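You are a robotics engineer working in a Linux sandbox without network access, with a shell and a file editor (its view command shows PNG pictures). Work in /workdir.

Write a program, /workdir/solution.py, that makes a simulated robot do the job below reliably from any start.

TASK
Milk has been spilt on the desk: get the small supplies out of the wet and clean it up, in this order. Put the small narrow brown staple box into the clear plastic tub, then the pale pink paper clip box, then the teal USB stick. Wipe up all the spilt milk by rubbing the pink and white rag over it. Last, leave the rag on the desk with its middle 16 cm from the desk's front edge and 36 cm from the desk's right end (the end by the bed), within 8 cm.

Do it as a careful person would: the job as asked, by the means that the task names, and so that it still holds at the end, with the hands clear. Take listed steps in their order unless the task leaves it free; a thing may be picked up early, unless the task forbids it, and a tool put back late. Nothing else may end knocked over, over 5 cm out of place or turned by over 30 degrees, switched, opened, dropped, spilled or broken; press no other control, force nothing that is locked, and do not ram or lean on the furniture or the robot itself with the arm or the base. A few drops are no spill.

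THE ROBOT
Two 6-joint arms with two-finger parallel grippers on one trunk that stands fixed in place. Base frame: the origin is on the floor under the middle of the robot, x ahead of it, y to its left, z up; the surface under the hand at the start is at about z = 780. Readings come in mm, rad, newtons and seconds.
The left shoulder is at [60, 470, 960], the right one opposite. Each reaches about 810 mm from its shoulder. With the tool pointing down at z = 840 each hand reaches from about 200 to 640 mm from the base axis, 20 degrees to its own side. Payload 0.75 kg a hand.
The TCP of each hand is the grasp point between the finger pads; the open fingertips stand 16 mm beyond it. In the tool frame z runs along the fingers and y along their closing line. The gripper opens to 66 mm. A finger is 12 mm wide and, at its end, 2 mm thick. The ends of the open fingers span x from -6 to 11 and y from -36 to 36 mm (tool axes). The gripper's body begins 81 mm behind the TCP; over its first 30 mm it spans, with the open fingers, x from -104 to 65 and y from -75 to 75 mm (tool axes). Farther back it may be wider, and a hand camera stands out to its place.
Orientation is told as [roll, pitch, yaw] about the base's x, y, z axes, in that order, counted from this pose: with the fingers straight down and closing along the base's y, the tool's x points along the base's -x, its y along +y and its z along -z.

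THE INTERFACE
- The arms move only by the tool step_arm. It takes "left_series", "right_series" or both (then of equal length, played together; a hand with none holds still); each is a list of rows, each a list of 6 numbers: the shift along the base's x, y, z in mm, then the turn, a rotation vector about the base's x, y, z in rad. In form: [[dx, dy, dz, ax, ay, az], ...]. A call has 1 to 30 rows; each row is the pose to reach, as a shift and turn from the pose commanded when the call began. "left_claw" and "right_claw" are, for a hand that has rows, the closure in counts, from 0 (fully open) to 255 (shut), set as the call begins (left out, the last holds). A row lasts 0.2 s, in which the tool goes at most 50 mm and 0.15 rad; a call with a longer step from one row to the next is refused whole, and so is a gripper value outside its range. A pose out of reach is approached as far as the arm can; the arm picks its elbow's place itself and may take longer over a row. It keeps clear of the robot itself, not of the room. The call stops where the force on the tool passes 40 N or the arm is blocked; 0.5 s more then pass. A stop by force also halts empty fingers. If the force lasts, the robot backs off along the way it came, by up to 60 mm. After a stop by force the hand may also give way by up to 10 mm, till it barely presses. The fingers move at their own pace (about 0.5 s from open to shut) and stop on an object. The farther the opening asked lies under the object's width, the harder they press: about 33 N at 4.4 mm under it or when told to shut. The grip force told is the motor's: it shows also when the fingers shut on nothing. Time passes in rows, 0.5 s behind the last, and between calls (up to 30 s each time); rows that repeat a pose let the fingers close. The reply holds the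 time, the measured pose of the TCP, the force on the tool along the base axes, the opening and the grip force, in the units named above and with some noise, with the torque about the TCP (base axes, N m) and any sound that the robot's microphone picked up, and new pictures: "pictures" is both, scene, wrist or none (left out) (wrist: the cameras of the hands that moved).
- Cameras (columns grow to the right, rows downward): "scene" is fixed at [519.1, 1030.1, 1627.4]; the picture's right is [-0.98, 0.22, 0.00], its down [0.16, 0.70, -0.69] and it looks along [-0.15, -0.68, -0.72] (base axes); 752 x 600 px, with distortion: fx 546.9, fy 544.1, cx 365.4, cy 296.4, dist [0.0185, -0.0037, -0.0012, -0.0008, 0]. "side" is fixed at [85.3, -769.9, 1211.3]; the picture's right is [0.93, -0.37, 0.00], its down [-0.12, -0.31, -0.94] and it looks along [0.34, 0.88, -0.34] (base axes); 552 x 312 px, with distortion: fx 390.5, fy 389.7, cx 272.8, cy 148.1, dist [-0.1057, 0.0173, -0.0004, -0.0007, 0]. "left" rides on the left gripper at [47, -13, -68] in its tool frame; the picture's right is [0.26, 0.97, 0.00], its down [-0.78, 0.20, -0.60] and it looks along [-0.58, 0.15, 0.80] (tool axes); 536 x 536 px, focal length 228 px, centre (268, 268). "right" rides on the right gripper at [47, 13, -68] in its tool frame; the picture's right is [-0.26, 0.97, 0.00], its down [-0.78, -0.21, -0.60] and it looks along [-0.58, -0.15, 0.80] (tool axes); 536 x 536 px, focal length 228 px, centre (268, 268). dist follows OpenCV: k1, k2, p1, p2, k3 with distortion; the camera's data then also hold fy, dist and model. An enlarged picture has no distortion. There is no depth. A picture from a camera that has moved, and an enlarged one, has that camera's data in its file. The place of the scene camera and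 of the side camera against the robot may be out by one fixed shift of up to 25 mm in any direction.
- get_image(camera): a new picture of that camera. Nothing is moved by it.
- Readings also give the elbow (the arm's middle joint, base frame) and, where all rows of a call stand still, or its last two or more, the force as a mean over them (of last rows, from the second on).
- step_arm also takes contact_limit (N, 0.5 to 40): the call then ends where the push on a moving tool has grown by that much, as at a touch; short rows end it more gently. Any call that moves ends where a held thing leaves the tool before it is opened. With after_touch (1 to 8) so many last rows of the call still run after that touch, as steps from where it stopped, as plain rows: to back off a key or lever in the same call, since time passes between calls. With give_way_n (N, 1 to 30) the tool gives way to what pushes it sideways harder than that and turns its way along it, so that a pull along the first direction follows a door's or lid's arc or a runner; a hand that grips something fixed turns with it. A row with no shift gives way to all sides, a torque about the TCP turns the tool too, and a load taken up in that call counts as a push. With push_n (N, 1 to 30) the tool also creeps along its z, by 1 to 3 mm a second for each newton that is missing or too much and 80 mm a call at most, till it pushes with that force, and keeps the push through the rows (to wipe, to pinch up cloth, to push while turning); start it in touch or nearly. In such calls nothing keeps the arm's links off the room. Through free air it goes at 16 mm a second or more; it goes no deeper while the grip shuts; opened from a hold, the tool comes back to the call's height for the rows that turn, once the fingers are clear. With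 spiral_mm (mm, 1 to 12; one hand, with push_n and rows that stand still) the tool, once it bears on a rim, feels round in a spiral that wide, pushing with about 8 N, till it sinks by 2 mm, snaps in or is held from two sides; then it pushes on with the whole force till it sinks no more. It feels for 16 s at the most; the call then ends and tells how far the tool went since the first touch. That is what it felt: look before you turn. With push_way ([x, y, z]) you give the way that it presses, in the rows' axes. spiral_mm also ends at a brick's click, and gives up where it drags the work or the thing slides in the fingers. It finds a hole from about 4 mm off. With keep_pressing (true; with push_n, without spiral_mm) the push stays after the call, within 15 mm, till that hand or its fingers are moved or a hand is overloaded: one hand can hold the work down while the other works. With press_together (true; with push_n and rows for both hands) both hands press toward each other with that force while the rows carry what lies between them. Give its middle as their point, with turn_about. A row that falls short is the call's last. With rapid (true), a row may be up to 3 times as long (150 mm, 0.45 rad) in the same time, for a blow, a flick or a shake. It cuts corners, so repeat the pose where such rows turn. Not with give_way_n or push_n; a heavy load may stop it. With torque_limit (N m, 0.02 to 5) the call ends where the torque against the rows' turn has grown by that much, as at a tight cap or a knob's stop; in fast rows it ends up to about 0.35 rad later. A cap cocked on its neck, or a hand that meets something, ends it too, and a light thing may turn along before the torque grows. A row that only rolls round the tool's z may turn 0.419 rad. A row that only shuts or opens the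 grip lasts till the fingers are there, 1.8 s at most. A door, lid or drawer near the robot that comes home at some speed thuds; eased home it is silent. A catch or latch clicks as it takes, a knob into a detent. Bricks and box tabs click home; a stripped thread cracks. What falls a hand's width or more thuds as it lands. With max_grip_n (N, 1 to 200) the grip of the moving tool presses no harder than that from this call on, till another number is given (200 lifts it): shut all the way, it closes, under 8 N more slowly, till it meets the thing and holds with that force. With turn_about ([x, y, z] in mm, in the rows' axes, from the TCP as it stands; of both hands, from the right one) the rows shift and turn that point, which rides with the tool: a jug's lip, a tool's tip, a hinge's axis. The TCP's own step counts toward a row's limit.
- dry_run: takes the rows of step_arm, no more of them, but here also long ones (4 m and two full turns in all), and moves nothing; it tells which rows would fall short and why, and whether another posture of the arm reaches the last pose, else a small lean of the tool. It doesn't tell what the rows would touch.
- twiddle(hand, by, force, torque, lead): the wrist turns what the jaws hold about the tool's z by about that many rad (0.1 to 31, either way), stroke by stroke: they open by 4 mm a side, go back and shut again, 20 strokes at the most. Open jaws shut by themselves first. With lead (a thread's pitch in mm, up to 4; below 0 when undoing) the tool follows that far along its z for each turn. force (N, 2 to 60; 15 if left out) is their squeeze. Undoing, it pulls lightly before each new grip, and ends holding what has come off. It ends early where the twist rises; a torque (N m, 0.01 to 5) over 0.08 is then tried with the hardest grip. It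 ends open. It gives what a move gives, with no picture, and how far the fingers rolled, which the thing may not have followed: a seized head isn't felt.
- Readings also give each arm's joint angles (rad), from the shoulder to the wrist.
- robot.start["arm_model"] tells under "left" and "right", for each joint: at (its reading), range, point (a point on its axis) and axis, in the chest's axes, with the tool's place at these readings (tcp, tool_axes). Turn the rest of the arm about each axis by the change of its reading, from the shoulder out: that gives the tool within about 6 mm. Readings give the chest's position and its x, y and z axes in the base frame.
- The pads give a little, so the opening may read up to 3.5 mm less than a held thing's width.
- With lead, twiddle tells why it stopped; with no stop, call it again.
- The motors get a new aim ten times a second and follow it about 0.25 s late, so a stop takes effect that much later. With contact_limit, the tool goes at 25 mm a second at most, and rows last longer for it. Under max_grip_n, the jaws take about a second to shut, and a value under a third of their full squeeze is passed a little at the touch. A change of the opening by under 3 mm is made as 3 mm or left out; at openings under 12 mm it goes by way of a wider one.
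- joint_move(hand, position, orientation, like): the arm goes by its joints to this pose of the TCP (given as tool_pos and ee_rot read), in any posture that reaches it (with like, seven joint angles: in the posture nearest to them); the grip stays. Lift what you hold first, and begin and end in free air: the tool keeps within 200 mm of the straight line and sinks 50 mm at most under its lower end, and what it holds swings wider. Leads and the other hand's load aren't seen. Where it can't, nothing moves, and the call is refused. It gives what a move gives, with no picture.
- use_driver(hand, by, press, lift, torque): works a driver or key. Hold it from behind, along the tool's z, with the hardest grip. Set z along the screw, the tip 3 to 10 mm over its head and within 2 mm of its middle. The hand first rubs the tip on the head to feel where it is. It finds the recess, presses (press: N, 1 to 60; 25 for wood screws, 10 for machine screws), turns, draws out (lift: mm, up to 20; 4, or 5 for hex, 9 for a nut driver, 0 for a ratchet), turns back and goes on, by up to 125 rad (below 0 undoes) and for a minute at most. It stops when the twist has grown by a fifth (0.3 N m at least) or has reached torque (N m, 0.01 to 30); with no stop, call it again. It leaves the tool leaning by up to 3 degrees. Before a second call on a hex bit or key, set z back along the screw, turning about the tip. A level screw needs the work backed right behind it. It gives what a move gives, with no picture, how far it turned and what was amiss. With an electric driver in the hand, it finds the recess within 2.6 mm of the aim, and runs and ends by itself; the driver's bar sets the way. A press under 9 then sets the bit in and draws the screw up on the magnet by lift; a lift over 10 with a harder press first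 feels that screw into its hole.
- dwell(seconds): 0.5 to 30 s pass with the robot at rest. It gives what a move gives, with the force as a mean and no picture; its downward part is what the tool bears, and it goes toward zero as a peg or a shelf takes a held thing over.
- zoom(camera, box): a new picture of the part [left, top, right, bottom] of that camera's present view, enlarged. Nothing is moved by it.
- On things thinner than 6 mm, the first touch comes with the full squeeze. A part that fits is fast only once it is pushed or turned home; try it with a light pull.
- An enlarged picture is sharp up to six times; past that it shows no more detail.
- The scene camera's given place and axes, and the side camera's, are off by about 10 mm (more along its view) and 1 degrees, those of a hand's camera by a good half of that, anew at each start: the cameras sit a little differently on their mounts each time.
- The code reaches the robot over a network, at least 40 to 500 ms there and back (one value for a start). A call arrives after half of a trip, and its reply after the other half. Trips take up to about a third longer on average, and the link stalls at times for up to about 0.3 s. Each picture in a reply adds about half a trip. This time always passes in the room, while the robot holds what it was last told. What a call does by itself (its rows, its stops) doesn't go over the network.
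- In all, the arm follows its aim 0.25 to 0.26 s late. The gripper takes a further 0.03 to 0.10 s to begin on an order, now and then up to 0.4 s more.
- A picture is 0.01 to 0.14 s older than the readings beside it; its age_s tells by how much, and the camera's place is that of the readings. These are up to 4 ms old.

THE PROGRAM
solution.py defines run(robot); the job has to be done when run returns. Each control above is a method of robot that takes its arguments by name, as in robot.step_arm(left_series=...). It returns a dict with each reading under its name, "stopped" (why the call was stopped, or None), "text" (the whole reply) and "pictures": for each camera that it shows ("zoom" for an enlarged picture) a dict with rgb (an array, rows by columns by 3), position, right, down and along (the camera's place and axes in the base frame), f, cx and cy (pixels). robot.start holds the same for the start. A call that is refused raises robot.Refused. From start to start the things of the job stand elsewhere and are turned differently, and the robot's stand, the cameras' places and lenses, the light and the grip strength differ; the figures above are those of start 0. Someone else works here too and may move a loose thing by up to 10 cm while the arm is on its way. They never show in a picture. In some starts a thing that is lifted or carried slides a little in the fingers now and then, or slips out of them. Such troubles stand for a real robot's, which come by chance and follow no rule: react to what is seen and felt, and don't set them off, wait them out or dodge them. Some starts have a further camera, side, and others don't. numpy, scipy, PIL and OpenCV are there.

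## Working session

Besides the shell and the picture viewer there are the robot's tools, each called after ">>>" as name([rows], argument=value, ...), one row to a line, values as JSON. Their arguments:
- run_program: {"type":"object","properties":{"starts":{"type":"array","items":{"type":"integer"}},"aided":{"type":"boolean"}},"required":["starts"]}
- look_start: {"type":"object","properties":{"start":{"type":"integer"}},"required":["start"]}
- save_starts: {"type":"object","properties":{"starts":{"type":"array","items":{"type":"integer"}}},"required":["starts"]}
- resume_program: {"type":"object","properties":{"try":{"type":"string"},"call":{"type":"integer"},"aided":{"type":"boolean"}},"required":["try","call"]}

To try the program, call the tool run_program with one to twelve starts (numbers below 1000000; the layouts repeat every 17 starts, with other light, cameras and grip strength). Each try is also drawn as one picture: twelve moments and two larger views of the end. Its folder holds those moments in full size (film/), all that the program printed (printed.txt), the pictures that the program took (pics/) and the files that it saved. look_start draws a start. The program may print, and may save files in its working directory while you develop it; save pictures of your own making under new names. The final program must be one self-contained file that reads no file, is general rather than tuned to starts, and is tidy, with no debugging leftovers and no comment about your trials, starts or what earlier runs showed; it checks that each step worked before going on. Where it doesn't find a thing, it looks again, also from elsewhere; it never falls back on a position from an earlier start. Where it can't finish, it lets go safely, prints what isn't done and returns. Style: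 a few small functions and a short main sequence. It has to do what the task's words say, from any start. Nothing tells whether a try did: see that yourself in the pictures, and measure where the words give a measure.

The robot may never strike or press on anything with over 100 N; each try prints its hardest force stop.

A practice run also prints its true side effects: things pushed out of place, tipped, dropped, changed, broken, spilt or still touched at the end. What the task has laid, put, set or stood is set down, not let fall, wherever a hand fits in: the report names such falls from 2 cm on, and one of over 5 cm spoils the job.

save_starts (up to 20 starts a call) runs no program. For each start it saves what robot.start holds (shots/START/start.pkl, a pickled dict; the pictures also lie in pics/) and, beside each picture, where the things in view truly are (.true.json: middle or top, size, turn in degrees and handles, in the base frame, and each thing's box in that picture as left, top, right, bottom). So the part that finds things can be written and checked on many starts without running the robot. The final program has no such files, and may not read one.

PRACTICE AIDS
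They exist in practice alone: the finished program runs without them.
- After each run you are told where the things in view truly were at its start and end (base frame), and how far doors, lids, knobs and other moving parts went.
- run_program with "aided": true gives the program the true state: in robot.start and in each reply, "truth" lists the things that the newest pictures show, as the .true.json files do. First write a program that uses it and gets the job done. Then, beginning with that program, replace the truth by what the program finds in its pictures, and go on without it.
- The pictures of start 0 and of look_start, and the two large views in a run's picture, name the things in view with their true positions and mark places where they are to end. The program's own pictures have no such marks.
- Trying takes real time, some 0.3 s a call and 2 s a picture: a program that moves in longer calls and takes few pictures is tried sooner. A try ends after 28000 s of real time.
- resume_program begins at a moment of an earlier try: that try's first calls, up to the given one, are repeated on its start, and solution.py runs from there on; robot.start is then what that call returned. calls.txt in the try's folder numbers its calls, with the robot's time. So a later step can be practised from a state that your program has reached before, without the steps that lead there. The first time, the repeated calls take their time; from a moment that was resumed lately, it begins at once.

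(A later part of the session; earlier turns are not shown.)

View /workdir/view/wrist_a.png

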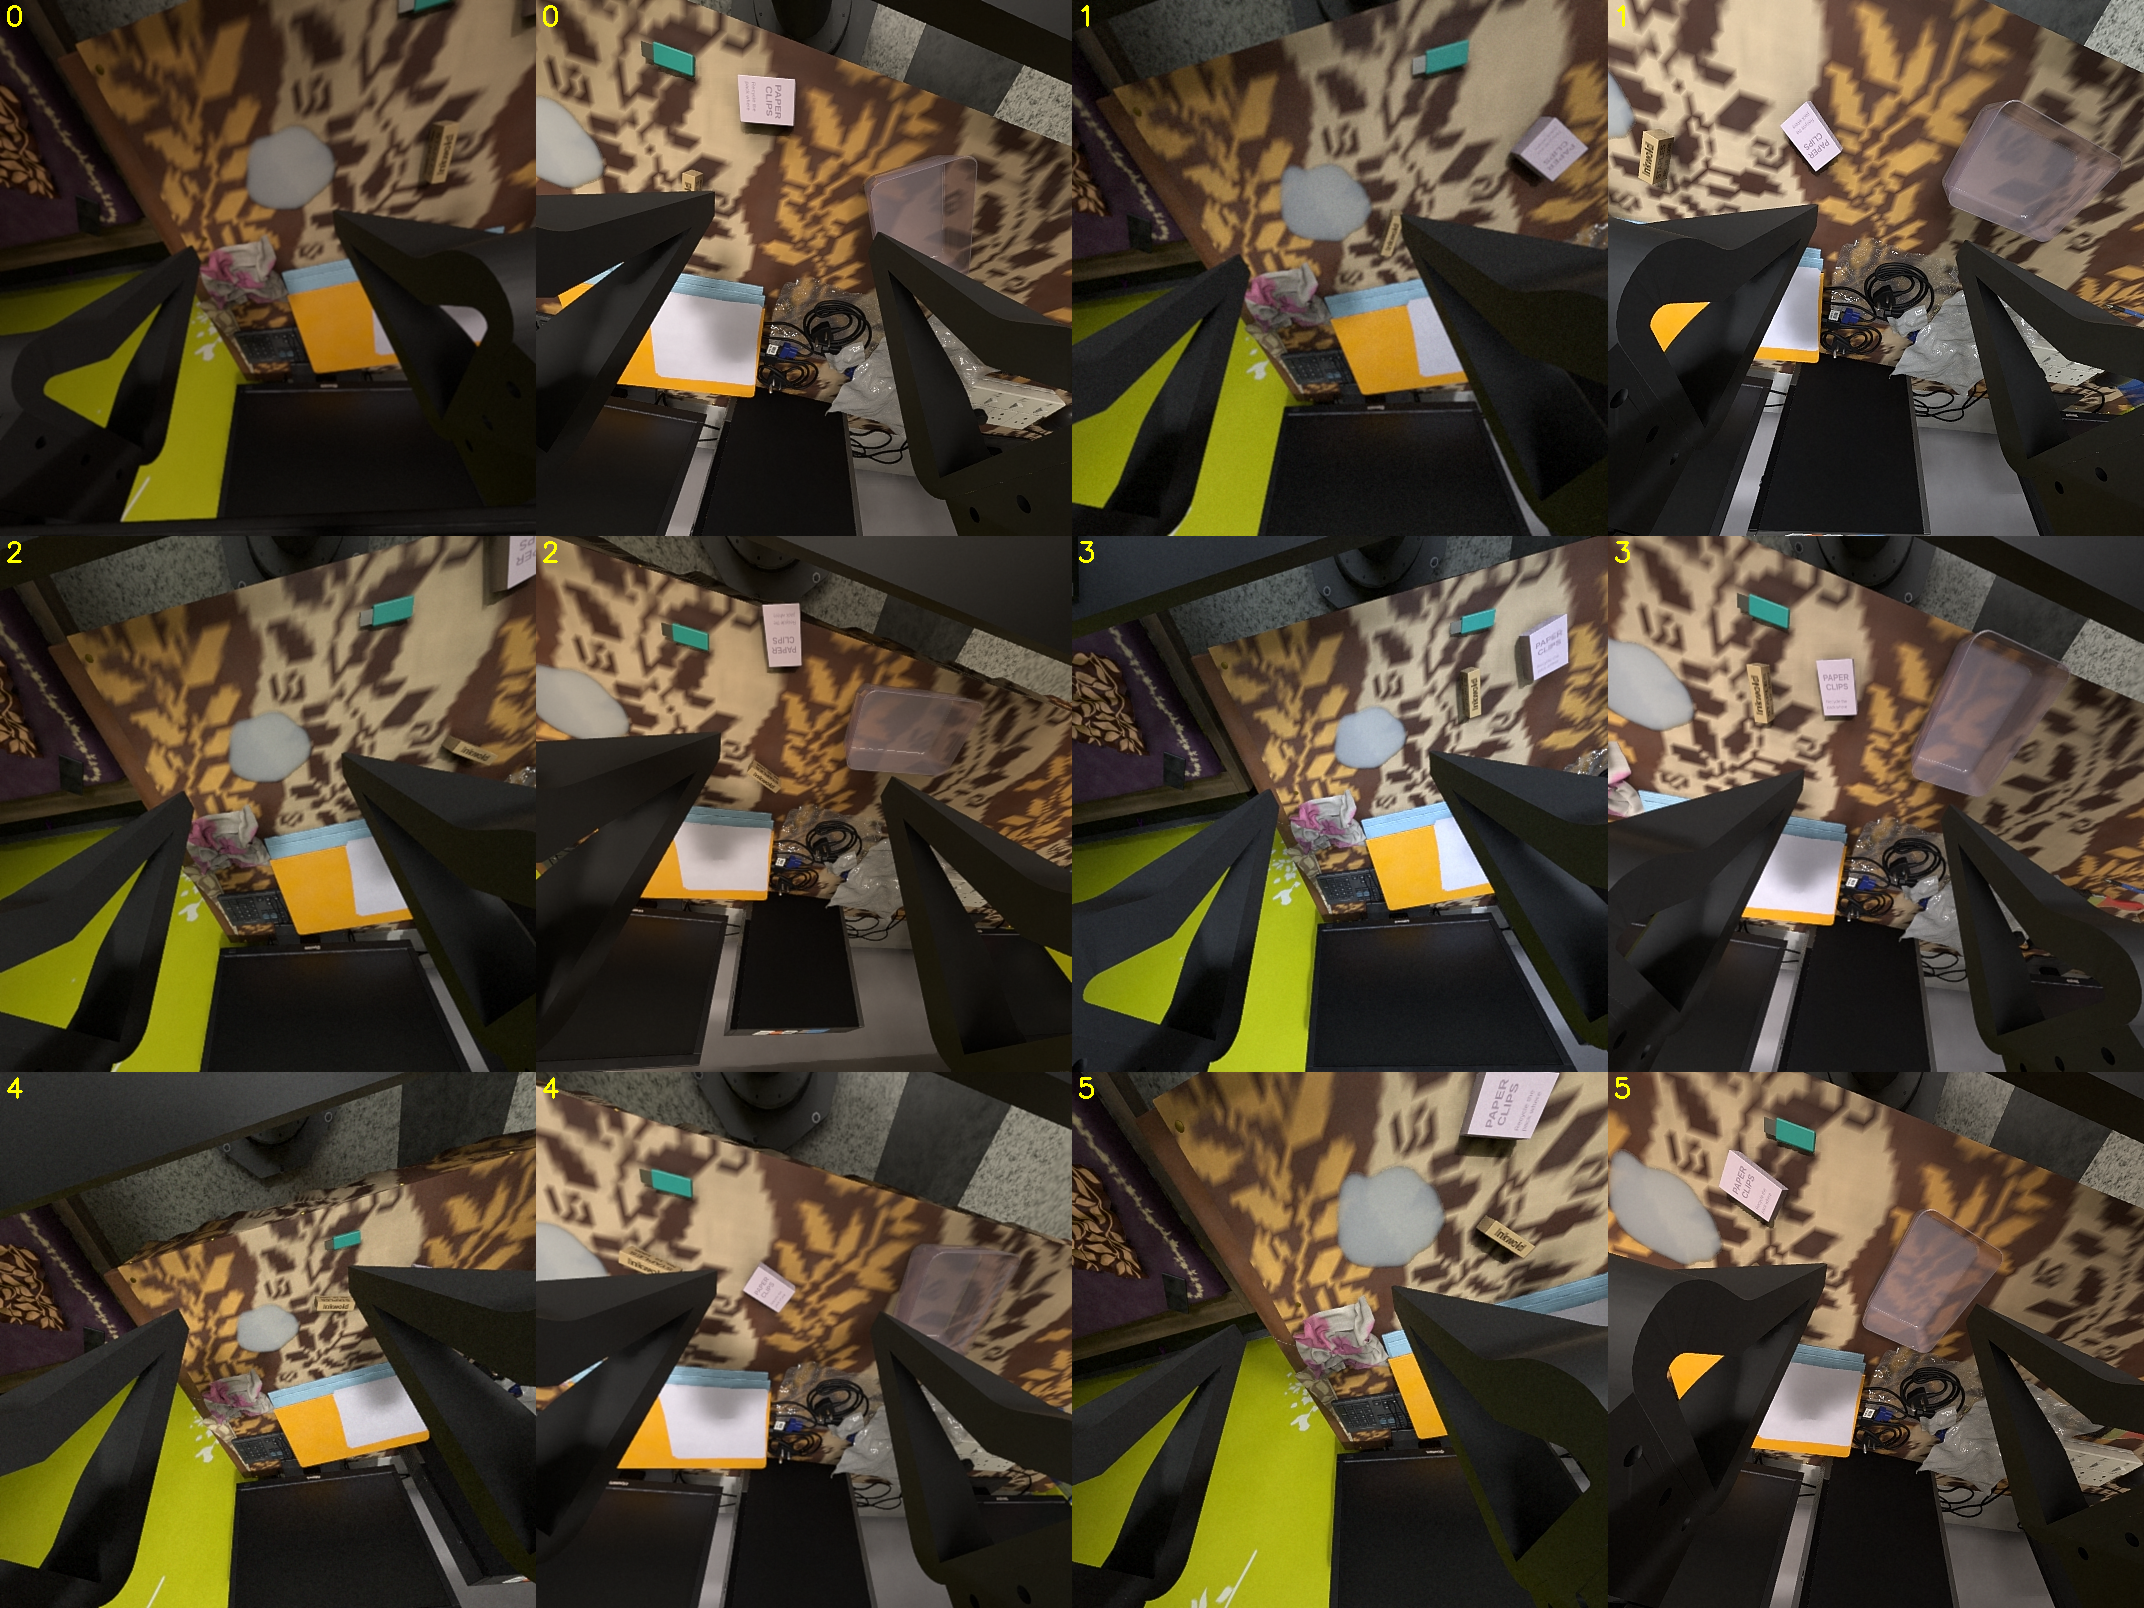

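View /workdir/shots/3/pics/000_scene.png

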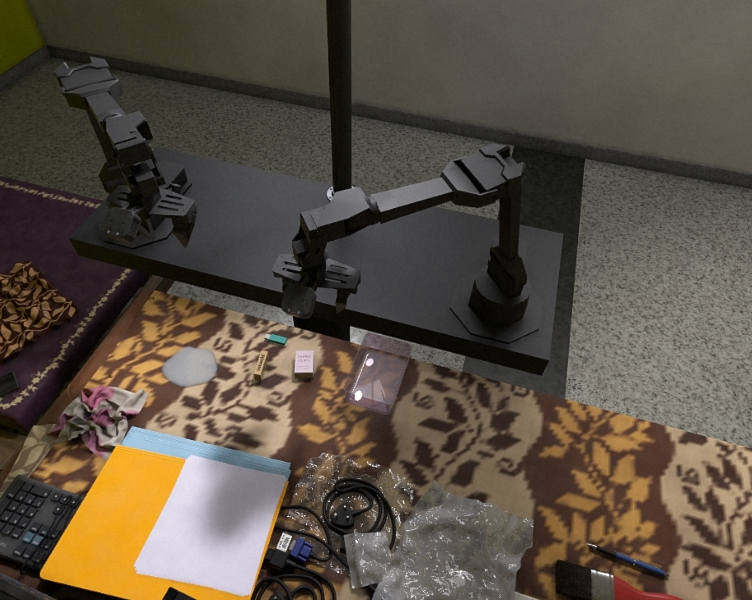

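```bash
cd /workdir; mkdir -p dev; cat > solution.py <<'EOF'
import numpy as np, pickle, time
from scipy.spatial.transform import Rotation as Rot
LOG=[]
class H:
    def __init__(s,robot): s.r=robot; s.last=robot.start; LOG.append(('start',{},robot.start))
    def call(s,name,**k):
        o=getattr(s.r,name)(**k); LOG.append((name,k,o))
        if 'left_tool_pos' in o: s.last=o
        return o
    def pose(s,h): return np.array(s.last[h+'_tool_pos']), Rot.from_euler('xyz',s.last[h+'_ee_rot'])
    def go(s,h,p,R=None,step=35,hold=1,**k):
        p0,R0=s.pose(h); R=R0 if R is None else R
        d=np.array(p)-p0; w=(R*R0.inv()).as_rotvec()
        n=int(max(1,np.ceil(np.linalg.norm(d)/step),np.ceil(np.linalg.norm(w)/0.12)))
        rows=[list(map(float,np.r_[d,w]*i/n)) for i in range(1,n+1)]; rows+= [rows[-1]]*hold
        o=s.call('step_arm',**{h+'_series':rows},**k)
        p1,R1=s.pose(h)
        print(h,'to',np.round(p),'err',np.round(p1-p,1),np.round(np.degrees((R1*R.inv()).as_rotvec()),1),'F',o[h+'_force'],'w',o[h+'_width'],o['stopped'],o['time_s'])
        return o
def E(r,p,y): return Rot.from_euler('xyz',[r,p,y],degrees=True)
def run(robot):
    h=H(robot)
    print([a for a in dir(robot) if not a.startswith('_')])
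    o=h.go('right',[330,-330,1030],E(0,0,0),pictures='wrist'); print(o['text']); print(o.keys())
    h.go('left',[300,120,1030],E(0,0,0),pictures='wrist')
    h.go('left',[300,120,1030],E(0,0,0))
    h.go('left',[300,120,1030],E(0,0,0),left_claw=128,pictures='wrist')
    h.go('left',[300,120,1030],E(0,0,0),left_claw=255,hold=4,pictures='wrist')
    h.go('left',[300,120,1030],E(0,25,0),left_claw=0,pictures='wrist')
    h.go('left',[330,280,1000],E(0,20,0),pictures='wrist')
    h.go('left',[330,100,960],E(0,0,-40),pictures='wrist')
    o=h.call('zoom',camera='left',box=[134,0,402,268]); print(o['text'],o.keys(),{k:(v if k!='rgb' else v.shape) for k,v in o['pictures']['zoom'].items()})
    o=h.call('zoom',camera='scene',box=[260,180,410,300]); print(o['text'],{k:(v if k!='rgb' else v.shape) for k,v in o['pictures']['zoom'].items()})
    o=h.call('get_image',camera='scene'); print(o['text'],o.keys())
    for p in ([412,-21,795],[442,-91,795],[325,-51,795]):
        p0,R0=h.pose('left')
        o=h.call('dry_run',left_series=[list(map(float,np.r_[np.array(p)-p0,0,0,0]))]); print(o['text'],o.keys())
    h.go('left',[400,100,880],E(0,0,-40),pictures='wrist')
    h.go('left',[400,100,830],E(0,0,-40),pictures='wrist')
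    h.go('left',[400,100,830],E(0,0,-40))
    h.go('left',[403,100,830],E(0,0,-40))
    h.go('left',[403,103,827],E(0,0,-40))
    o=h.go('left',[400,100,780],E(0,0,-40),step=4,contact_limit=4,pictures='wrist'); print(o['text'])
    h.go('left',[400,100,830],E(0,0,-40),left_claw=255)
    o=h.go('left',[400,100,780],E(0,0,-40),step=4,contact_limit=4,pictures='both'); print(o['text'])
    h.go('left',[400,100,900],E(0,0,-40),left_claw=0)
    h.go('left',[330,300,1030],E(0,0,0))
    h.go('right',[330,-150,1000],E(0,0,0),pictures='wrist')
    h.go('right',[450,-300,950],E(0,0,0),pictures='wrist')
    h.go('right',[380,-30,930],E(0,0,45),pictures='both')
    pickle.dump(LOG,open('log.pkl','wb'))
EOF
```

```text
(no output)
```

>>> run_program(starts=[0], aided=true)

```text
start 0: the program ran to its end; ended at 40 s after 27 calls; force stops 0; side effects: none; picture: runs/002_start0/film.png
truly, at the start (base frame, mm): staple box middle [412.0, -21.0, 793.0], turned 179.0 degrees; clear tub middle [365.0, 274.0, 810.0], turned -57.0 degrees; paper clip box middle [284.0, 57.0, 791.0], turned 12.0 degrees; usb stick middle [275.0, -51.0, 784.0], turned -90.0 degrees; pink rag middle [569.0, -317.0, 788.0], its own corners [[487.0, -251.0, 781.0], [535.0, -373.0, 781.0], [646.0, -392.0, 785.0], [647.0, -240.0, 781.0]], 46% lying open; front desk strip top [355.0, 235.0, 780.0], turned -90.0 degrees; near power lead middle [586.0, 254.0, 786.0]; crumpled plastic bag middle [596.0, 238.0, 784.0], its own corners [[509.0, 341.0, 787.0], [519.0, 152.0, 780.0], [680.0, 134.0, 781.0], [678.0, 334.0, 780.0]], 80% lying open; near lead plug middle [609.0, 233.0, 800.0], turned 35.0 degrees; video lead middle [657.0, 54.0, 784.0]; lower blue folder cover middle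 [674.0, -62.0, 796.0], turned to -0.0 degrees (shut 0.0, open 178.0); lower blue folder middle [673.0, -63.0, 794.0], turned -86.0 degrees; upper blue folder cover middle [689.0, -55.0, 801.0], turned to -0.0 degrees (shut 0.0, open 178.0); upper blue folder middle [688.0, -56.0, 799.0], turned -86.0 degrees; near lead connector middle [654.0, 268.0, 789.0], turned -174.0 degrees; top paper sheet middle [689.0, 15.0, 806.0], its own corners [[574.0, 101.0, 794.0], [594.0, -94.0, 796.0], [804.0, -72.0, 817.0], [783.0, 123.0, 815.0]], 100% lying open
truly, at the end (base frame, mm): staple box middle [412.0, -21.0, 793.0], turned 179.0 degrees; clear tub middle [365.0, 274.0, 810.0], turned -57.0 degrees; paper clip box middle [284.0, 57.0, 791.0], turned 12.0 degrees; usb stick middle [275.0, -51.0, 784.0], turned -90.0 degrees; pink rag middle [569.0, -317.0, 788.0], its own corners [[487.0, -251.0, 781.0], [535.0, -373.0, 781.0], [646.0, -392.0, 785.0], [647.0, -240.0, 781.0]], 46% lying open; front desk strip top [355.0, 235.0, 780.0], turned -90.0 degrees; video lead middle [657.0, 54.0, 784.0]; lower blue folder cover middle [674.0, -62.0, 796.0], turned to -0.0 degrees (shut 0.0, open 178.0); lower blue folder middle [673.0, -63.0, 794.0], turned -86.0 degrees; bottom paper sheet middle [688.0, 13.0, 805.0], its own corners [[576.0, 104.0, 794.0], [589.0, -92.0, 795.0], [800.0, -78.0, 816.0], [786.0, 118.0, 815.0]], 100% lying open; upper blue folder cover middle [689.0, -55.0, 801.0], turned to -0.0 degrees (shut 0.0, open 178.0); upper blue folder middle [688.0, -56.0, 799.0], turned -86.0 degrees; top paper sheet middle [689.0, 15.0, 806.0], its own corners [[574.0, 101.0, 794.0], [594.0, -94.0, 796.0], [804.0, -72.0, 817.0], [783.0, 123.0, 815.0]], 100% lying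 open; middle paper sheet middle [690.0, 15.0, 806.0], its own corners [[572.0, 98.0, 794.0], [598.0, -96.0, 797.0], [808.0, -67.0, 817.0], [781.0, 127.0, 815.0]], 100% lying open; yellow folder cover middle [721.0, -53.0, 807.0], turned to -0.0 degrees (shut 0.0, open 178.0); yellow folder middle [720.0, -53.0, 805.0], turned -84.0 degrees
truly, parts that move: lower blue folder cover turns from 0 (shut) to 178 (open) degrees: -0 at the start, -0 to -0 on the way, -0 at the end; upper blue folder cover turns from 0 (shut) to 178 (open) degrees: -0 at the start, -0 to -0 on the way, -0 at the end; right key slides from 0 (shut) to 3 (open) mm: -0 at the start, -0 to -0 on the way, -0 at the end; number pad zero key slides from 0 (shut) to 3 (open) mm: -0 at the start, -0 to -0 on the way, -0 at the end; down key slides from 0 (shut) to 3 (open) mm: -0 at the start, -0 to -0 on the way, -0 at the end; number pad dot key slides from 0 (shut) to 3 (open) mm: -0 at the start, -0 to -0 on the way, -0 at the end; left key slides from 0 (shut) to 3 (open) mm: -0 at the start, -0 to -0 on the way, -0 at the end; number pad enter key slides from 0 (shut) to 3 (open) mm: -0 at the start, -0 to -0 on the way, -0 at the end

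left_finger_force: 0.0
left_joint angles: [0.817, 0.675, 0.0, 1.347, 0.003, 1.127, 0.119]
left_elbow: [219.8, 299.0, 1157.0]
right_tool_pos: [329.9, -329.2, 1030.2]
right_ee_rot: [0.0, 0.012, -0.005]
right_force: [-4.8, -0.8, -3.1]
right_moment: [0.07, -0.38, -0.02]
right_width: 65.9
right_finger_force: 0.1
right_joint angles: [0.476, -0.168, 0.0, 1.857, 0.005, 1.463, 0.482]
right_elbow: [68.0, -465.8, 1266.0]
left joints allow a turn about the tool's z of: [3.142, -2.793]
chest position: [-0.1, -0.0, 959.9]
chest axes: [[1.0, 0.0, 0.0], [0.0, 1.0, 0.0], [0.0, 0.0, 1.0]]
stopped in row 2 (left hand): the force on the tool changed by as much as was asked; the commanded pose now lies on the row's line, as far along as the tool got
left to [400 100 830] err [ 1.   1.1 -4.3] [0.3 0.2 0. ] F [6.8, -5.1, -1.4] w 0.0 None 26.1
left to [400 100 780] err [ 3.1 -2.1 45.6] [-0.5 -0.5  0.1] F [3.8, -4.6, -0.5] w 0.0 stopped in row 4 (left hand): the force on the tool changed by as much as was asked; the commanded pose now lies on the row's line, as far along as the tool got 27.7
time_s: 27.7
left_tool_pos: [403.1, 97.9, 825.6]
left_ee_rot: [-0.001, -0.013, -0.696]
left_force: [3.8, -4.6, -0.5]
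left_moment: [-0.15, -0.24, -0.02]
left_width: 0.0
left_finger_force: 25.7
left_joint angles: [0.826, 0.675, 0.0, 1.349, 0.002, 1.105, 0.127]
left_elbow: [219.1, 297.9, 1157.1]
right_tool_pos: [330.1, -329.2, 1030.5]
right_ee_rot: [0.0, 0.012, -0.007]
right_force: [-3.3, 0.4, -2.7]
right_moment: [0.07, -0.27, -0.01]
right_width: 65.9
right_finger_force: 0.0
right_joint angles: [0.476, -0.166, 0.0, 1.857, 0.005, 1.463, 0.482]
right_elbow: [68.0, -465.8, 1266.0]
left joints allow a turn about the tool's z of: [3.142, -2.793]
chest position: [-0.1, -0.0, 959.9]
chest axes: [[1.0, 0.0, 0.0], [0.0, 1.0, 0.0], [0.0, 0.0, 1.0]]
stopped in row 4 (left hand): the force on the tool changed by as much as was asked; the commanded pose now lies on the row's line, as far along as the tool got
left to [400 100 900] err [ -2.5   3.9 -16. ] [ 1.6  1.6 -0.2] F [-2.4, 2.6, -10.0] w 65.9 None 29.5
left to [ 330  300 1030] err [ 6.9 -8.5 18.4] [ 0.5 -2.  -0.2] F [13.5, -8.7, 4.4] w 65.9 None 32.1
right to [ 330 -150 1000] err [-0.9 -2.2 -0.5] [ 0.1 -0.1 -0.1] F [-9.5, -13.4, -4.9] w 65.9 None 34.3
right to [ 450 -300  950] err [-2.2  1.6 -0.1] [ 0.   0.2 -0.1] F [-11.3, -3.9, -0.3] w 65.9 None 36.6
right to [380 -30 930] err [ 3.3 -2.7 -2.1] [ 0.4 -0.  -0.1] F [-15.4, -21.2, -3.9] w 65.9 None 39.3
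```

```bash
cd /workdir; ls runs/002_start0 runs/002_start0/pics | head -70; grep -v -E '^(left_|right_|chest|time_s)' runs/002_start0/printed.txt | cut -c1-420 | head -60; head -5 runs/002_start0/calls.txt | cut -c1-300
```

```text
runs/002_start0:
calls.txt
film
film.png
log.pkl
pics
printed.txt
solution.py

runs/002_start0/pics:
000_left.json
000_left.png
000_right.json
000_right.png
000_scene.json
000_scene.png
000_side.json
000_side.png
001_right.json
001_right.png
002_left.json
002_left.png
004_left.json
004_left.png
006_left.json
006_left.png
007_left.json
007_left.png
008_left.json
008_left.png
010_left.json
010_left.png
011_zoom.json
011_zoom.png
012_zoom.json
012_zoom.png
013_scene.json
013_scene.png
017_left.json
017_left.png
018_left.json
018_left.png
023_left.json
023_left.png
026_left.json
026_left.png
026_scene.json
026_scene.png
029_right.json
029_right.png
031_right.json
031_right.png
032_right.json
032_right.png
032_scene.json
032_scene.png
['Refused', 'start']
right to [ 330 -330 1030] err [ 0.9  2.4 -0.6] [-0.2  0.9 -0.2] F [12.0, 7.7, 3.8] w 65.9 None 1.7
right joints allow a turn about the tool's z of: [2.443, -3.491]
dict_keys(['stopped', 'text', 'time_s', 'left_tool_pos', 'left_ee_rot', 'left_force', 'left_moment', 'left_width', 'left_finger_force', 'left_joint angles', 'left_elbow', 'right_tool_pos', 'right_ee_rot', 'right_force', 'right_moment', 'right_width', 'right_finger_force', 'right_joint angles', 'right_elbow', "right joints allow a turn about the tool's z of", 'chest position', 'chest axes', 'truth', 'pictures'])
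left to [ 300  120 1030] err [ 1.9 -1.5 -7.2] [ 1.   0.7 -0.1] F [13.1, -18.3, 5.6] w 65.9 None 3.2
left to [ 300  120 1030] err [0.2 0.3 0.8] [-0.1 -0.1 -0.2] F [12.8, -17.6, 5.3] w 65.9 None 4.6
left to [ 300  120 1030] err [0.  0.3 0.9] [-0.1 -0.1  0.3] F [7.5, -10.5, 2.8] w 32.9 None 5.7
left to [ 300  120 1030] err [-0.1  0.3  0.9] [-0.2 -0.1  0.2] F [9.4, -13.3, 5.0] w 0.0 None 7.6
left to [ 300  120 1030] err [-2.6  2.   8.6] [-0.5 -0.9  0.8] F [-16.0, 16.8, -9.0] w 65.9 None 9.6
left to [ 330  280 1000] err [ 0.9 -2.3 -4.7] [-0.1  1.5 -0.1] F [14.3, -9.8, 3.7] w 65.9 None 11.6
left to [330 100 960] err [-1.8  4.5  2.8] [-0.7 -0.  -0.3] F [-10.9, 15.9, -3.7] w 65.9 None 14.1
2.00 times; it has an f, cx and cy of its own dict_keys(['stopped', 'text', '2.00 times; it has an f, cx and cy of its own', 'truth', 'pictures']) {'position': array([ 283.7,  128. , 1030. ]), 'right': array([ 0.4299,  0.9028, -0.0103]), 'down': array([ 0.7244, -0.3381,  0.6008]), 'along': array([ 0.5388, -0.2658, -0.7993]), 'f': 455.1, 'cx': 268.0, 'cy': 536.0, 'age_s': 0.072, 'rgb': (536, 536, 3)}
4.97 times; it has an f, cx and cy of its own {'position': array([ 519.1, 1030.1, 1627.4]), 'right': array([-0.9754,  0.2206,  0.    ]), 'down': array([ 0.1588,  0.7023, -0.694 ]), 'along': array([-0.1531, -0.6769, -0.72  ]), 'f': 2720.7, 'cx': 526.8, 'cy': 580.9, 'age_s': 0.087, 'rgb': (599, 752, 3)}
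taken dict_keys(['stopped', 'text', 'taken', 'truth', 'pictures'])
every row is in reach dict_keys(['stopped', 'text', 'every row is in reach', 'truth', 'pictures'])
left hand would fall short: row 1 (row 1: joint 2 at its end (1 is at the shoulder); short by 97.0 mm and 0.0 rad; no clear posture reaches the last pose from here) dict_keys(['stopped', 'text', 'left hand would fall short', 'truth', 'pictures'])
every row is in reach dict_keys(['stopped', 'text', 'every row is in reach', 'truth', 'pictures'])
left to [400 100 880] err [-2.9 -1.   0.7] [-0.3 -0.  -0.2] F [-15.1, 14.8, -0.2] w 65.9 None 17.9
left to [400 100 830] err [ 2.9 -2.7  4.9] [-0.4 -0.5 -0.2] F [3.5, -4.9, 5.8] w 65.9 None 19.4
left to [400 100 830] err [ 0.   0.4 -0.3] [-0.1 -0.2 -0.1] F [0.9, -2.0, 4.7] w 65.9 None 20.7
left to [403 100 830] err [-3.2  3.3 -4.5] [0.7 0.5 0.1] F [-14.2, 14.2, 1.7] w 65.9 None 21.8
left to [403 103 827] err [ 0.4  0.  -0.8] [0.2 0.2 0.1] F [-7.7, 7.5, 2.2] w 65.9 None 23.0
left to [400 100 780] err [ 3.2  3.8 45.7] [0.3 0.5 0.1] F [-7.1, 7.4, -1.7] w 65.9 stopped in row 2 (left hand): the force on the tool changed by as much as was asked; the commanded pose now lies on the row's line, as far along as the tool got 24.3
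left joints allow a turn about the tool's z of: [3.142, -2.793]
stopped in row 2 (left hand): the force on the tool changed by as much as was asked; the commanded pose now lies on the row's line, as far along as the tool got
left to [400 100 830] err [ 1.   1.1 -4.3] [0.3 0.2 0. ] F [6.8, -5.1, -1.4] w 0.0 None 26.1
left to [400 100 780] err [ 3.1 -2.1 45.6] [-0.5 -0.5  0.1] F [3.8, -4.6, -0.5] w 0.0 stopped in row 4 (left hand): the force on the tool changed by as much as was asked; the commanded pose now lies on the row's line, as far along as the tool got 27.7
left joints allow a turn about the tool's z of: [3.142, -2.793]
stopped in row 4 (left hand): the force on the tool changed by as much as was asked; the commanded pose now lies on the row's line, as far along as the tool got
left to [400 100 900] err [ -2.5   3.9 -16. ] [ 1.6  1.6 -0.2] F [-2.4, 2.6, -10.0] w 65.9 None 29.5
left to [ 330  300 1030] err [ 6.9 -8.5 18.4] [ 0.5 -2.  -0.2] F [13.5, -8.7, 4.4] w 65.9 None 32.1
right to [ 330 -150 1000] err [-0.9 -2.2 -0.5] [ 0.1 -0.1 -0.1] F [-9.5, -13.4, -4.9] w 65.9 None 34.3
right to [ 450 -300  950] err [-2.2  1.6 -0.1] [ 0.   0.2 -0.1] F [-11.3, -3.9, -0.3] w 65.9 None 36.6
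right to [380 -30 930] err [ 3.3 -2.7 -2.1] [ 0.4 -0.  -0.1] F [-15.4, -21.2, -3.9] w 65.9 None 39.3
1 1.7 s step_arm
2 3.2 s step_arm
3 4.6 s step_arm
4 5.7 s step_arm
5 7.6 s step_arm
```

```bash
cd /workdir; cat > dev/sheet.py <<'EOF'
import sys,cv2,numpy as np,os
def sheet(ims,out,cols=3,size=None,labels=None):
    if size is None: size=(ims[0].shape[1],ims[0].shape[0])
    L=[]
    for k,im in enumerate(ims):
        if im.ndim==2: im=cv2.cvtColor(im,cv2.COLOR_GRAY2BGR)
        s=min(size[0]/im.shape[1],size[1]/im.shape[0])
        im=cv2.resize(im,None,fx=s,fy=s,interpolation=cv2.INTER_AREA if s<1 else cv2.INTER_CUBIC) if s!=1 else im
        c=np.zeros((size[1],size[0],3),np.uint8); im=im[:size[1],:size[0]]; c[:im.shape[0],:im.shape[1]]=im
        if labels: cv2.putText(c,str(labels[k]),(4,16),0,0.5,(0,255,255),1)
        L.append(c)
    while len(L)%cols: L.append(L[0]*0)
    cv2.imwrite(out,np.vstack([np.hstack(L[i:i+cols]) for i in range(0,len(L),cols)]))
if __name__=='__main__':
    out,cols,w,h=sys.argv[1],int(sys.argv[2]),int(sys.argv[3]),int(sys.argv[4])
    fs=sys.argv[5:]
    sheet([cv2.imread(f) for f in fs],out,cols,(w,h),[os.path.basename(f) for f in fs])
EOF
cd runs/002_start0/pics; python3 /workdir/dev/sheet.py /workdir/view/a.png 3 536 536 004_left.png 006_left.png 007_left.png 008_left.png 010_left.png 011_zoom.png 017_left.png 026_left.png 012_zoom.png
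```

```text
(no output)
```

View /workdir/view/a.png

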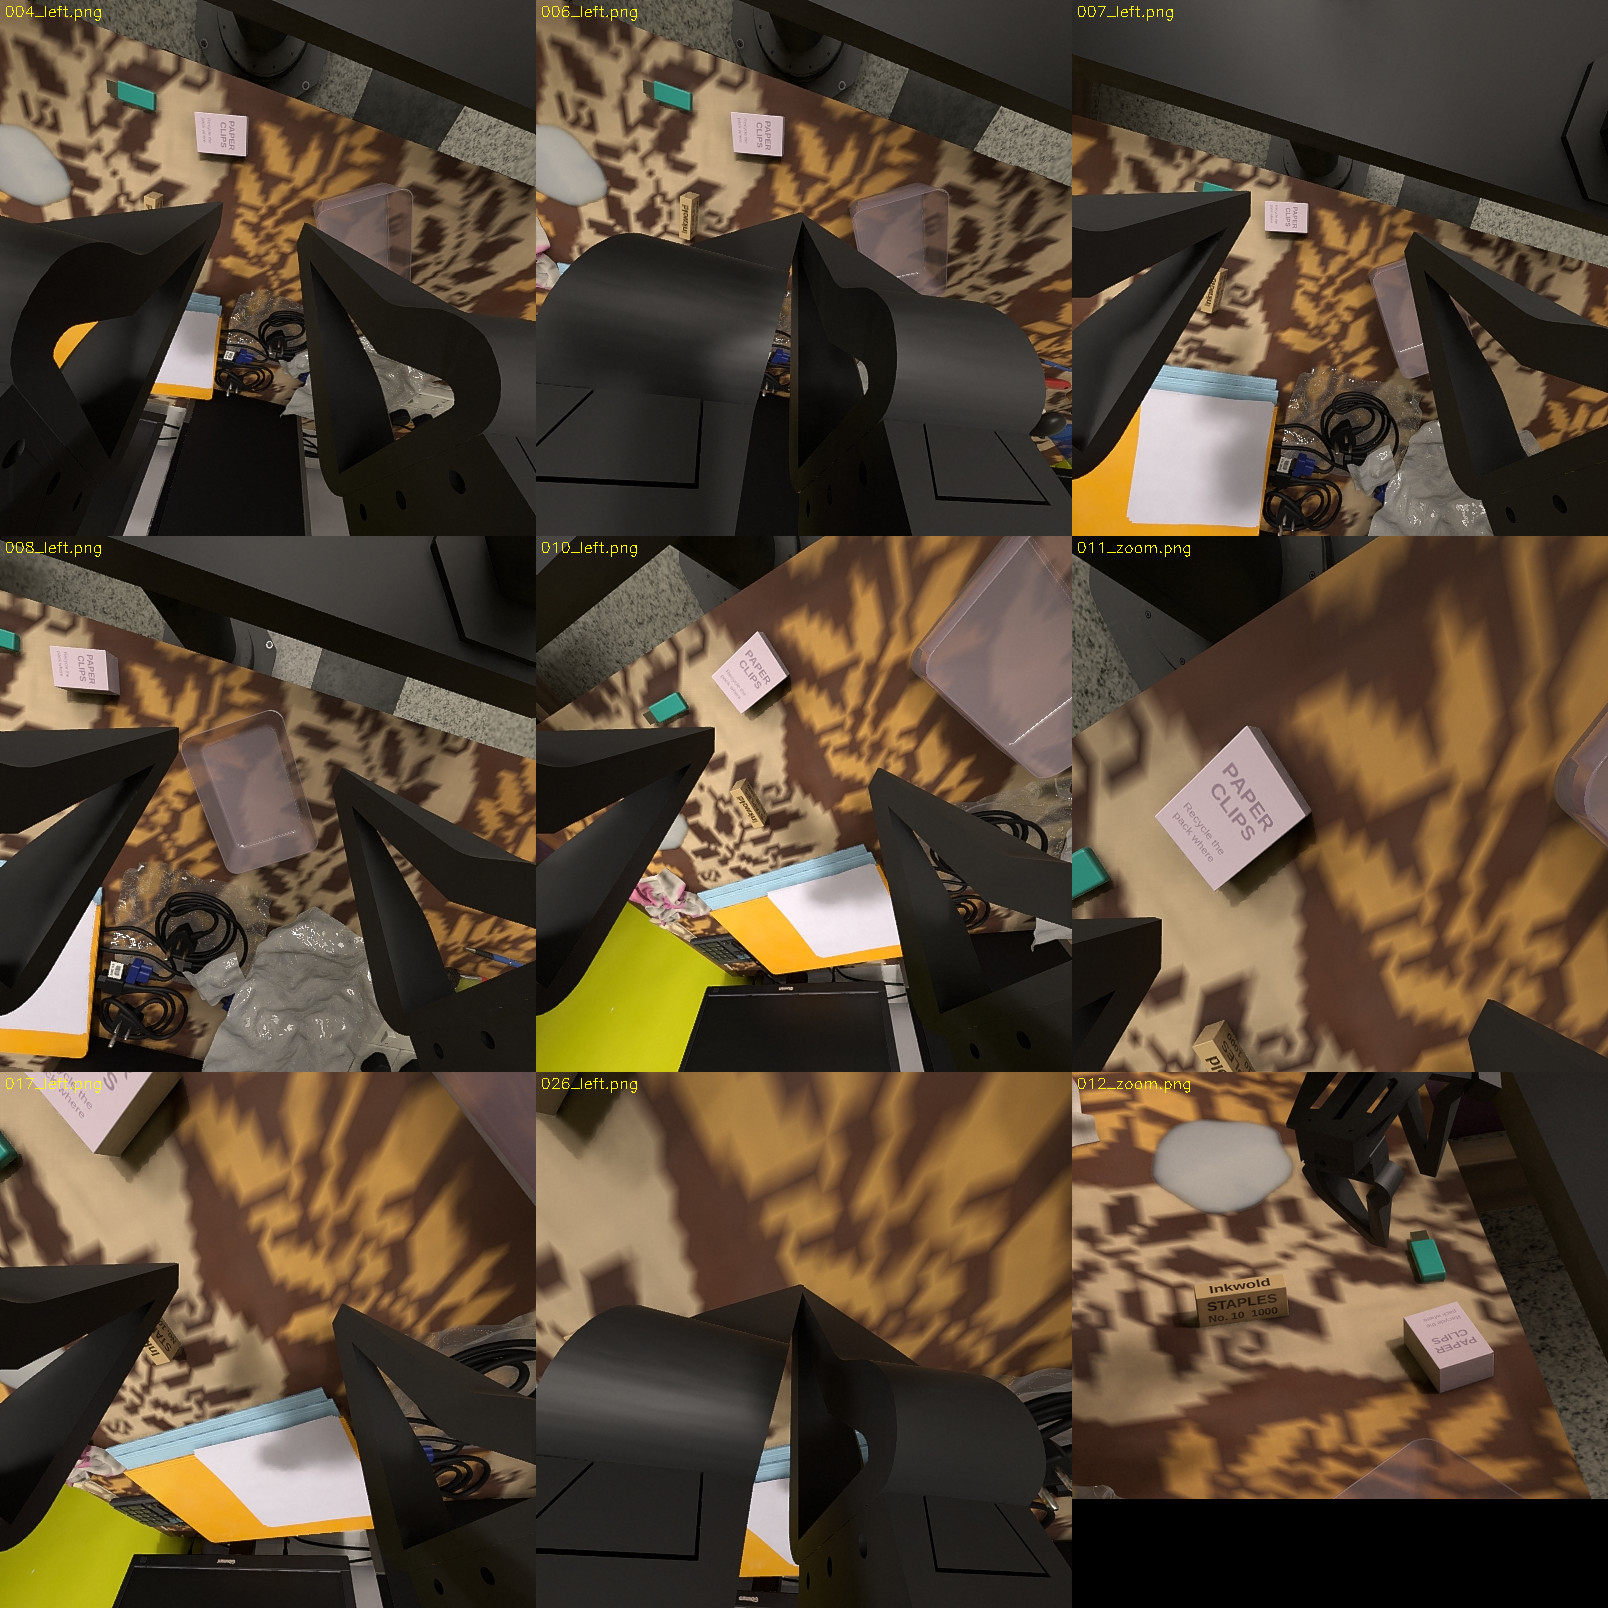

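```bash
cd /workdir; cat > dev/base1.py <<'EOF'
import numpy as np, pickle, time
from scipy.spatial.transform import Rotation as Rot
LOG=[]
class H:
    def __init__(s,robot):
        s.r=robot; s.last=robot.start; LOG.append(('start',{},robot.start))
        s.cmd={h:s.pose(h) for h in ('left','right')}
        s.T={}
        s.note(robot.start)
    def note(s,o):
        for t in o.get('truth',[]) or []: s.T[t['name']]=t
    def call(s,name,**k):
        o=getattr(s.r,name)(**k); LOG.append((name,k,o)); s.note(o)
        if 'left_tool_pos' in o: s.last=o
        return o
    def pose(s,h): return np.array(s.last[h+'_tool_pos']), Rot.from_euler('xyz',s.last[h+'_ee_rot'])
    def go(s,h,p,R=None,step=35,hold=1,**k):
        p0,R0=s.cmd[h]; R=R0 if R is None else R
        d=np.array(p)-p0; w=(R*R0.inv()).as_rotvec()
        n=int(max(1,np.ceil(np.linalg.norm(d)/step),np.ceil(np.linalg.norm(w)/0.12)))
        rows=[list(map(float,np.r_[d,w]*i/n)) for i in range(1,n+1)]; rows+= [rows[-1]]*hold
        o=s.call('step_arm',**{h+'_series':rows},**k)
        p1,R1=s.pose(h); s.cmd[h]=(np.array(p,float),R)
        if o['stopped'] or 'push_n' in k: s.cmd[h]=(p1,R)
        print(h,'to',np.round(p),'err',np.round(p1-p,1),np.round(np.degrees((R1*R.inv()).as_rotvec()),1),'F',o[h+'_force'],'w',o[h+'_width'],o[h+'_finger_force'],o['stopped'],o['time_s'],extra(o))
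        return o
    def zoom(s,P,cam='scene',half=75):
        c=s.r.start['pictures'][cam]; d=np.array(P)-c['position']; z=d@c['along']
        u=c['cx']+c['f']*(d@c['right'])/z; v=c['cy']+c['f']*(d@c['down'])/z
        return s.call('zoom',camera=cam,box=[int(u-half*1.25),int(v-half),int(u+half*1.25),int(v+half)])
def extra(o):
    return [l for l in o['text'].split('\n') if not l.startswith(('left_','right_','chest','time_s','left joints','right joints'))]
def E(r,p,y): return Rot.from_euler('xyz',[r,p,y],degrees=True)
EOF
cat dev/base1.py > solution.py; cat >> solution.py <<'EOF'
def run(robot):
    h=H(robot)
    c=np.array(h.T['pink rag']['centre']); milk=c+[-200,100,0]; milk[2]=780
    R=E(0,0,15)
    h.go('left',[300,400,1030],E(0,0,0))
    h.go('right',[c[0]-10,c[1],900],R,pictures='wrist')
    h.go('right',[c[0]-10,c[1],830],R,pictures='wrist')
    h.go('right',[c[0]-10,c[1],830],R,hold=12,push_n=5,pictures='wrist')
    h.zoom(c)
    h.go('right',h.cmd['right'][0],R,hold=6,push_n=5,right_claw=255,pictures='wrist')
    h.zoom(c)
    h.go('right',[c[0]-10,c[1],960],R,pictures='wrist',step=20)
    h.zoom(c+[0,0,80]); print(h.T['pink rag'])
    h.go('right',[milk[0],milk[1],960],R,pictures='wrist',step=20)
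    h.go('right',[milk[0],milk[1],830],R,pictures='wrist',step=20)
    h.zoom(milk); print(h.T['pink rag'])
    h.go('right',[milk[0],milk[1],830],R,hold=12,push_n=5,pictures='wrist')
    h.zoom(milk); print(h.T['pink rag'])
    z=h.cmd['right'][0][2]
    h.go('right',[milk[0],milk[1]-100,z],R,push_n=5,step=10,pictures='wrist')
    h.zoom(milk); print(h.T['pink rag'])
    h.go('right',[milk[0],milk[1]-100,960],R,step=20,pictures='wrist')
    h.zoom(milk); print(h.T['pink rag'])
    print(list(h.T))
    pickle.dump(LOG,open('log.pkl','wb'))
EOF
```

```text
(no output)
```

>>> run_program(starts=[2], aided=true)

```text
start 2: the program ran to its end; ended at 34 s after 18 calls; force stops 0; side effects: rag is still touched; picture: runs/003_start2/film.png
truly, at the start (base frame, mm): staple box middle [447.0, 120.0, 793.0], turned 60.0 degrees; clear tub middle [310.0, 304.0, 810.0], turned -172.0 degrees; paper clip box middle [246.0, 112.0, 791.0], turned -73.0 degrees; usb stick middle [275.0, -1.0, 784.0], turned -90.0 degrees; pink rag middle [569.0, -267.0, 788.0], its own corners [[487.0, -201.0, 781.0], [535.0, -323.0, 781.0], [646.0, -342.0, 785.0], [647.0, -190.0, 781.0]], 46% lying open; front desk strip top [355.0, 285.0, 780.0], turned -90.0 degrees; lower blue folder cover middle [674.0, -12.0, 796.0], turned to -0.0 degrees (shut 0.0, open 178.0); lower blue folder middle [673.0, -13.0, 794.0], turned -86.0 degrees; upper blue folder cover middle [689.0, -5.0, 801.0], turned to -0.0 degrees (shut 0.0, open 178.0); upper blue folder middle [688.0, -6.0, 799.0], turned -86.0 degrees
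truly, at the end (base frame, mm): staple box middle [447.0, 120.0, 793.0], turned 60.0 degrees; clear tub middle [310.0, 304.0, 810.0], turned -172.0 degrees; paper clip box middle [246.0, 112.0, 791.0], turned -73.0 degrees; usb stick middle [275.0, -1.0, 784.0], turned -90.0 degrees; pink rag middle [363.0, -277.0, 892.0], its own corners [[348.0, -235.0, 847.0], [338.0, -314.0, 883.0], [362.0, -292.0, 808.0], [377.0, -263.0, 808.0]], 12% lying open; front desk strip top [355.0, 285.0, 780.0], turned -90.0 degrees; near power lead middle [586.0, 304.0, 786.0]; number pad zero key middle [735.0, -269.0, 796.0], slid to -0.0 (shut 0.0, open 3.0); crumpled plastic bag middle [596.0, 288.0, 784.0], its own corners [[509.0, 391.0, 787.0], [519.0, 202.0, 780.0], [680.0, 184.0, 781.0], [678.0, 384.0, 780.0]], 80% lying open; near lead plug middle [609.0, 283.0, 800.0], turned 35.0 degrees; number pad three key middle [754.0, -297.0, 796.0], slid to -0.0 (shut 0.0, open 3.0); keyboard cord middle [738.0, -130.0, 789.0]; lower blue folder cover middle [674.0, -12.0, 796.0], turned to -0.0 degrees (shut 0.0, open 178.0); lower blue folder middle [673.0, -13.0, 794.0], turned -86.0 degrees; small bubble wrap scrap middle [665.0, 345.0, 798.0], its own corners [[611.0, 360.0, 790.0], [646.0, 292.0, 809.0], [718.0, 331.0, 787.0], [681.0, 398.0, 783.0]], 95% lying open; number pad four key middle [773.0, -260.0, 796.0], slid to -0.0 (shut 0.0, open 3.0)
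truly, parts that move: lower blue folder cover turns from 0 (shut) to 178 (open) degrees: -0 at the start, -0 to -0 on the way, -0 at the end; upper blue folder cover turns from 0 (shut) to 178 (open) degrees: -0 at the start, -0 to -0 on the way, -0 at the end; number pad zero key slides from 0 (shut) to 3 (open) mm: -0 at the start, -0 to -0 on the way, -0 at the end; number pad dot key slides from 0 (shut) to 3 (open) mm: -0 at the start, -0 to -0 on the way, -0 at the end; right key slides from 0 (shut) to 3 (open) mm: -0 at the start, -0 to -0 on the way, -0 at the end; down key slides from 0 (shut) to 3 (open) mm: -0 at the start, -0 to -0 on the way, -0 at the end; left key slides from 0 (shut) to 3 (open) mm: -0 at the start, -0 to -0 on the way, -0 at the end; number pad enter key slides from 0 (shut) to 3 (open) mm: -0 at the start, -0 to -0 on the way, -0 at the end
.16}
right to [ 369. -167.  960.] err [ -2.1   3.4 -15.8] [-0.8  1.3  0.1] F [15.4, 13.4, 1.8] w 3.4 26.2 None 21.1 []
right to [ 369. -167.  830.] err [-2.3  3.7  0.5] [ 0.6 -0.3  0. ] F [3.8, 2.4, 5.5] w 3.4 26.2 None 23.5 []
{'name': 'pink rag', 'centre': [371.0, -165.0, 802.0], 'corners': [[436.0, -161.0, 782.0], [375.0, -110.0, 788.0], [320.0, -201.0, 799.0], [382.0, -217.0, 781.0]], 'top_z': 835.0, 'own_corners': [[345.0, -126.0, 781.0], [351.0, -205.0, 781.0], [358.0, -190.0, 781.0], [387.0, -136.0, 781.0]], 'lies_open': 0.18}
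right to [ 369. -167.  830.] err [ -1.2   5.4 -32.7] [ 0.9 -0.6  0. ] F [3.0, 2.2, 12.5] w 3.4 26.0 None 27.3 []
{'name': 'pink rag', 'centre': [370.0, -163.0, 790.0], 'corners': [[436.0, -161.0, 784.0], [378.0, -106.0, 786.0], [314.0, -182.0, 783.0], [382.0, -217.0, 782.0]], 'top_z': 814.0, 'own_corners': [[344.0, -127.0, 781.0], [352.0, -205.0, 781.0], [358.0, -190.0, 781.0], [387.0, -136.0, 781.0]], 'lies_open': 0.19}
right to [ 369. -267.  797.] err [0.7 8.2 0.2] [ 1.6 -1.   0.2] F [10.0, 12.6, 12.3] w 3.4 25.9 None 30.8 []
{'name': 'pink rag', 'centre': [369.0, -246.0, 789.0], 'corners': [[391.0, -146.0, 781.0], [321.0, -195.0, 781.0], [320.0, -285.0, 782.0], [404.0, -293.0, 782.0]], 'top_z': 809.0, 'own_corners': [[321.0, -195.0, 781.0], [354.0, -287.0, 781.0], [368.0, -282.0, 781.0], [391.0, -146.0, 781.0]], 'lies_open': 0.27}
right to [ 369. -267.  960.] err [ -5.4  -9.7 -18.8] [-0.3  1.6  0. ] F [-1.2, 0.0, -9.6] w 3.4 26.1 None 33.9 []
{'name': 'pink rag', 'centre': [363.0, -276.0, 892.0], 'corners': [[418.0, -247.0, 845.0], [351.0, -228.0, 890.0], [315.0, -313.0, 908.0], [354.0, -319.0, 893.0]], 'top_z': 945.0, 'own_corners': [[357.0, -235.0, 848.0], [337.0, -314.0, 882.0], [362.0, -291.0, 807.0], [374.0, -259.0, 808.0]], 'lies_open': 0.12}
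['staple box', 'clear tub', 'paper clip box', 'usb stick', 'pink rag', 'front desk strip', 'lower blue folder cover', 'lower blue folder', 'upper blue folder cover', 'upper blue folder', 'near power lead', 'crumpled plastic bag', 'near lead plug', 'small bubble wrap scrap', 'near lead connector', 'large bubble wrap', 'number pad zero key', 'number pad dot key', 'right key', 'down key', 'left key', 'number pad enter key', 'number pad one key', 'number pad two key', 'number pad three key', 'up key', 'number pad four key', 'number pad plus key', 'keyboard cord', 'number pad seven key', 'num key', 'keyboard', 'pause key', 'yellow folder cover', 'yellow folder', 'bottom paper sheet']
```

```bash
cd /workdir; grep '^right' runs/003_start2/printed.txt | head -6 | cut -c1-200; cd runs/003_start2/pics; ls *.png | tr '\n' ' '; python3 /workdir/dev/sheet.py /workdir/view/a.png 4 450 400 $(ls *zoom.png) $(ls *right.png | sed -n '3p;5p;6p;10p;11p')
```

```text
right to [ 559. -267.  900.] err [-3.6 -0.1  1. ] [ 0.6  0.6 -0.1] F [-23.4, -8.9, -3.6] w 66.0 0.0 None 5.4 []
right to [ 559. -267.  830.] err [-1.   0.4  4.2] [ 0.8  0.1 -0.1] F [5.3, 2.3, 5.6] w 66.0 0.0 None 6.8 []
right to [ 559. -267.  830.] err [  0.8   1.2 -32. ] [ 0.9 -0.2 -0.2] F [3.7, 1.7, 8.6] w 66.0 0.0 None 10.2 []
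right to [ 560. -266.  798.] err [ 2.3 -4.  -1.1] [ 0.9 -0.7 -0.4] F [11.7, 2.6, 9.1] w 3.7 26.2 None 14.5 []
right to [ 559. -267.  960.] err [ -5.2   3.  -30.4] [-0.3  2.7  0.1] F [-2.2, -2.1, -9.4] w 3.4 26.8 None 17.6 []
right to [ 369. -167.  960.] err [ -2.1   3.4 -15.8] [-0.8  1.3  0.1] F [15.4, 13.4, 1.8] w 3.4 26.2 None 21.1 []
000_left.png 000_right.png 000_scene.png 000_side.png 002_right.png 004_right.png 005_right.png 006_zoom.png 008_right.png 009_zoom.png 010_right.png 012_zoom.png 013_right.png 014_right.png 016_zoom.png 017_right.png 018_zoom.png 019_right.png 021_zoom.png 022_right.png 023_zoom.png 
```

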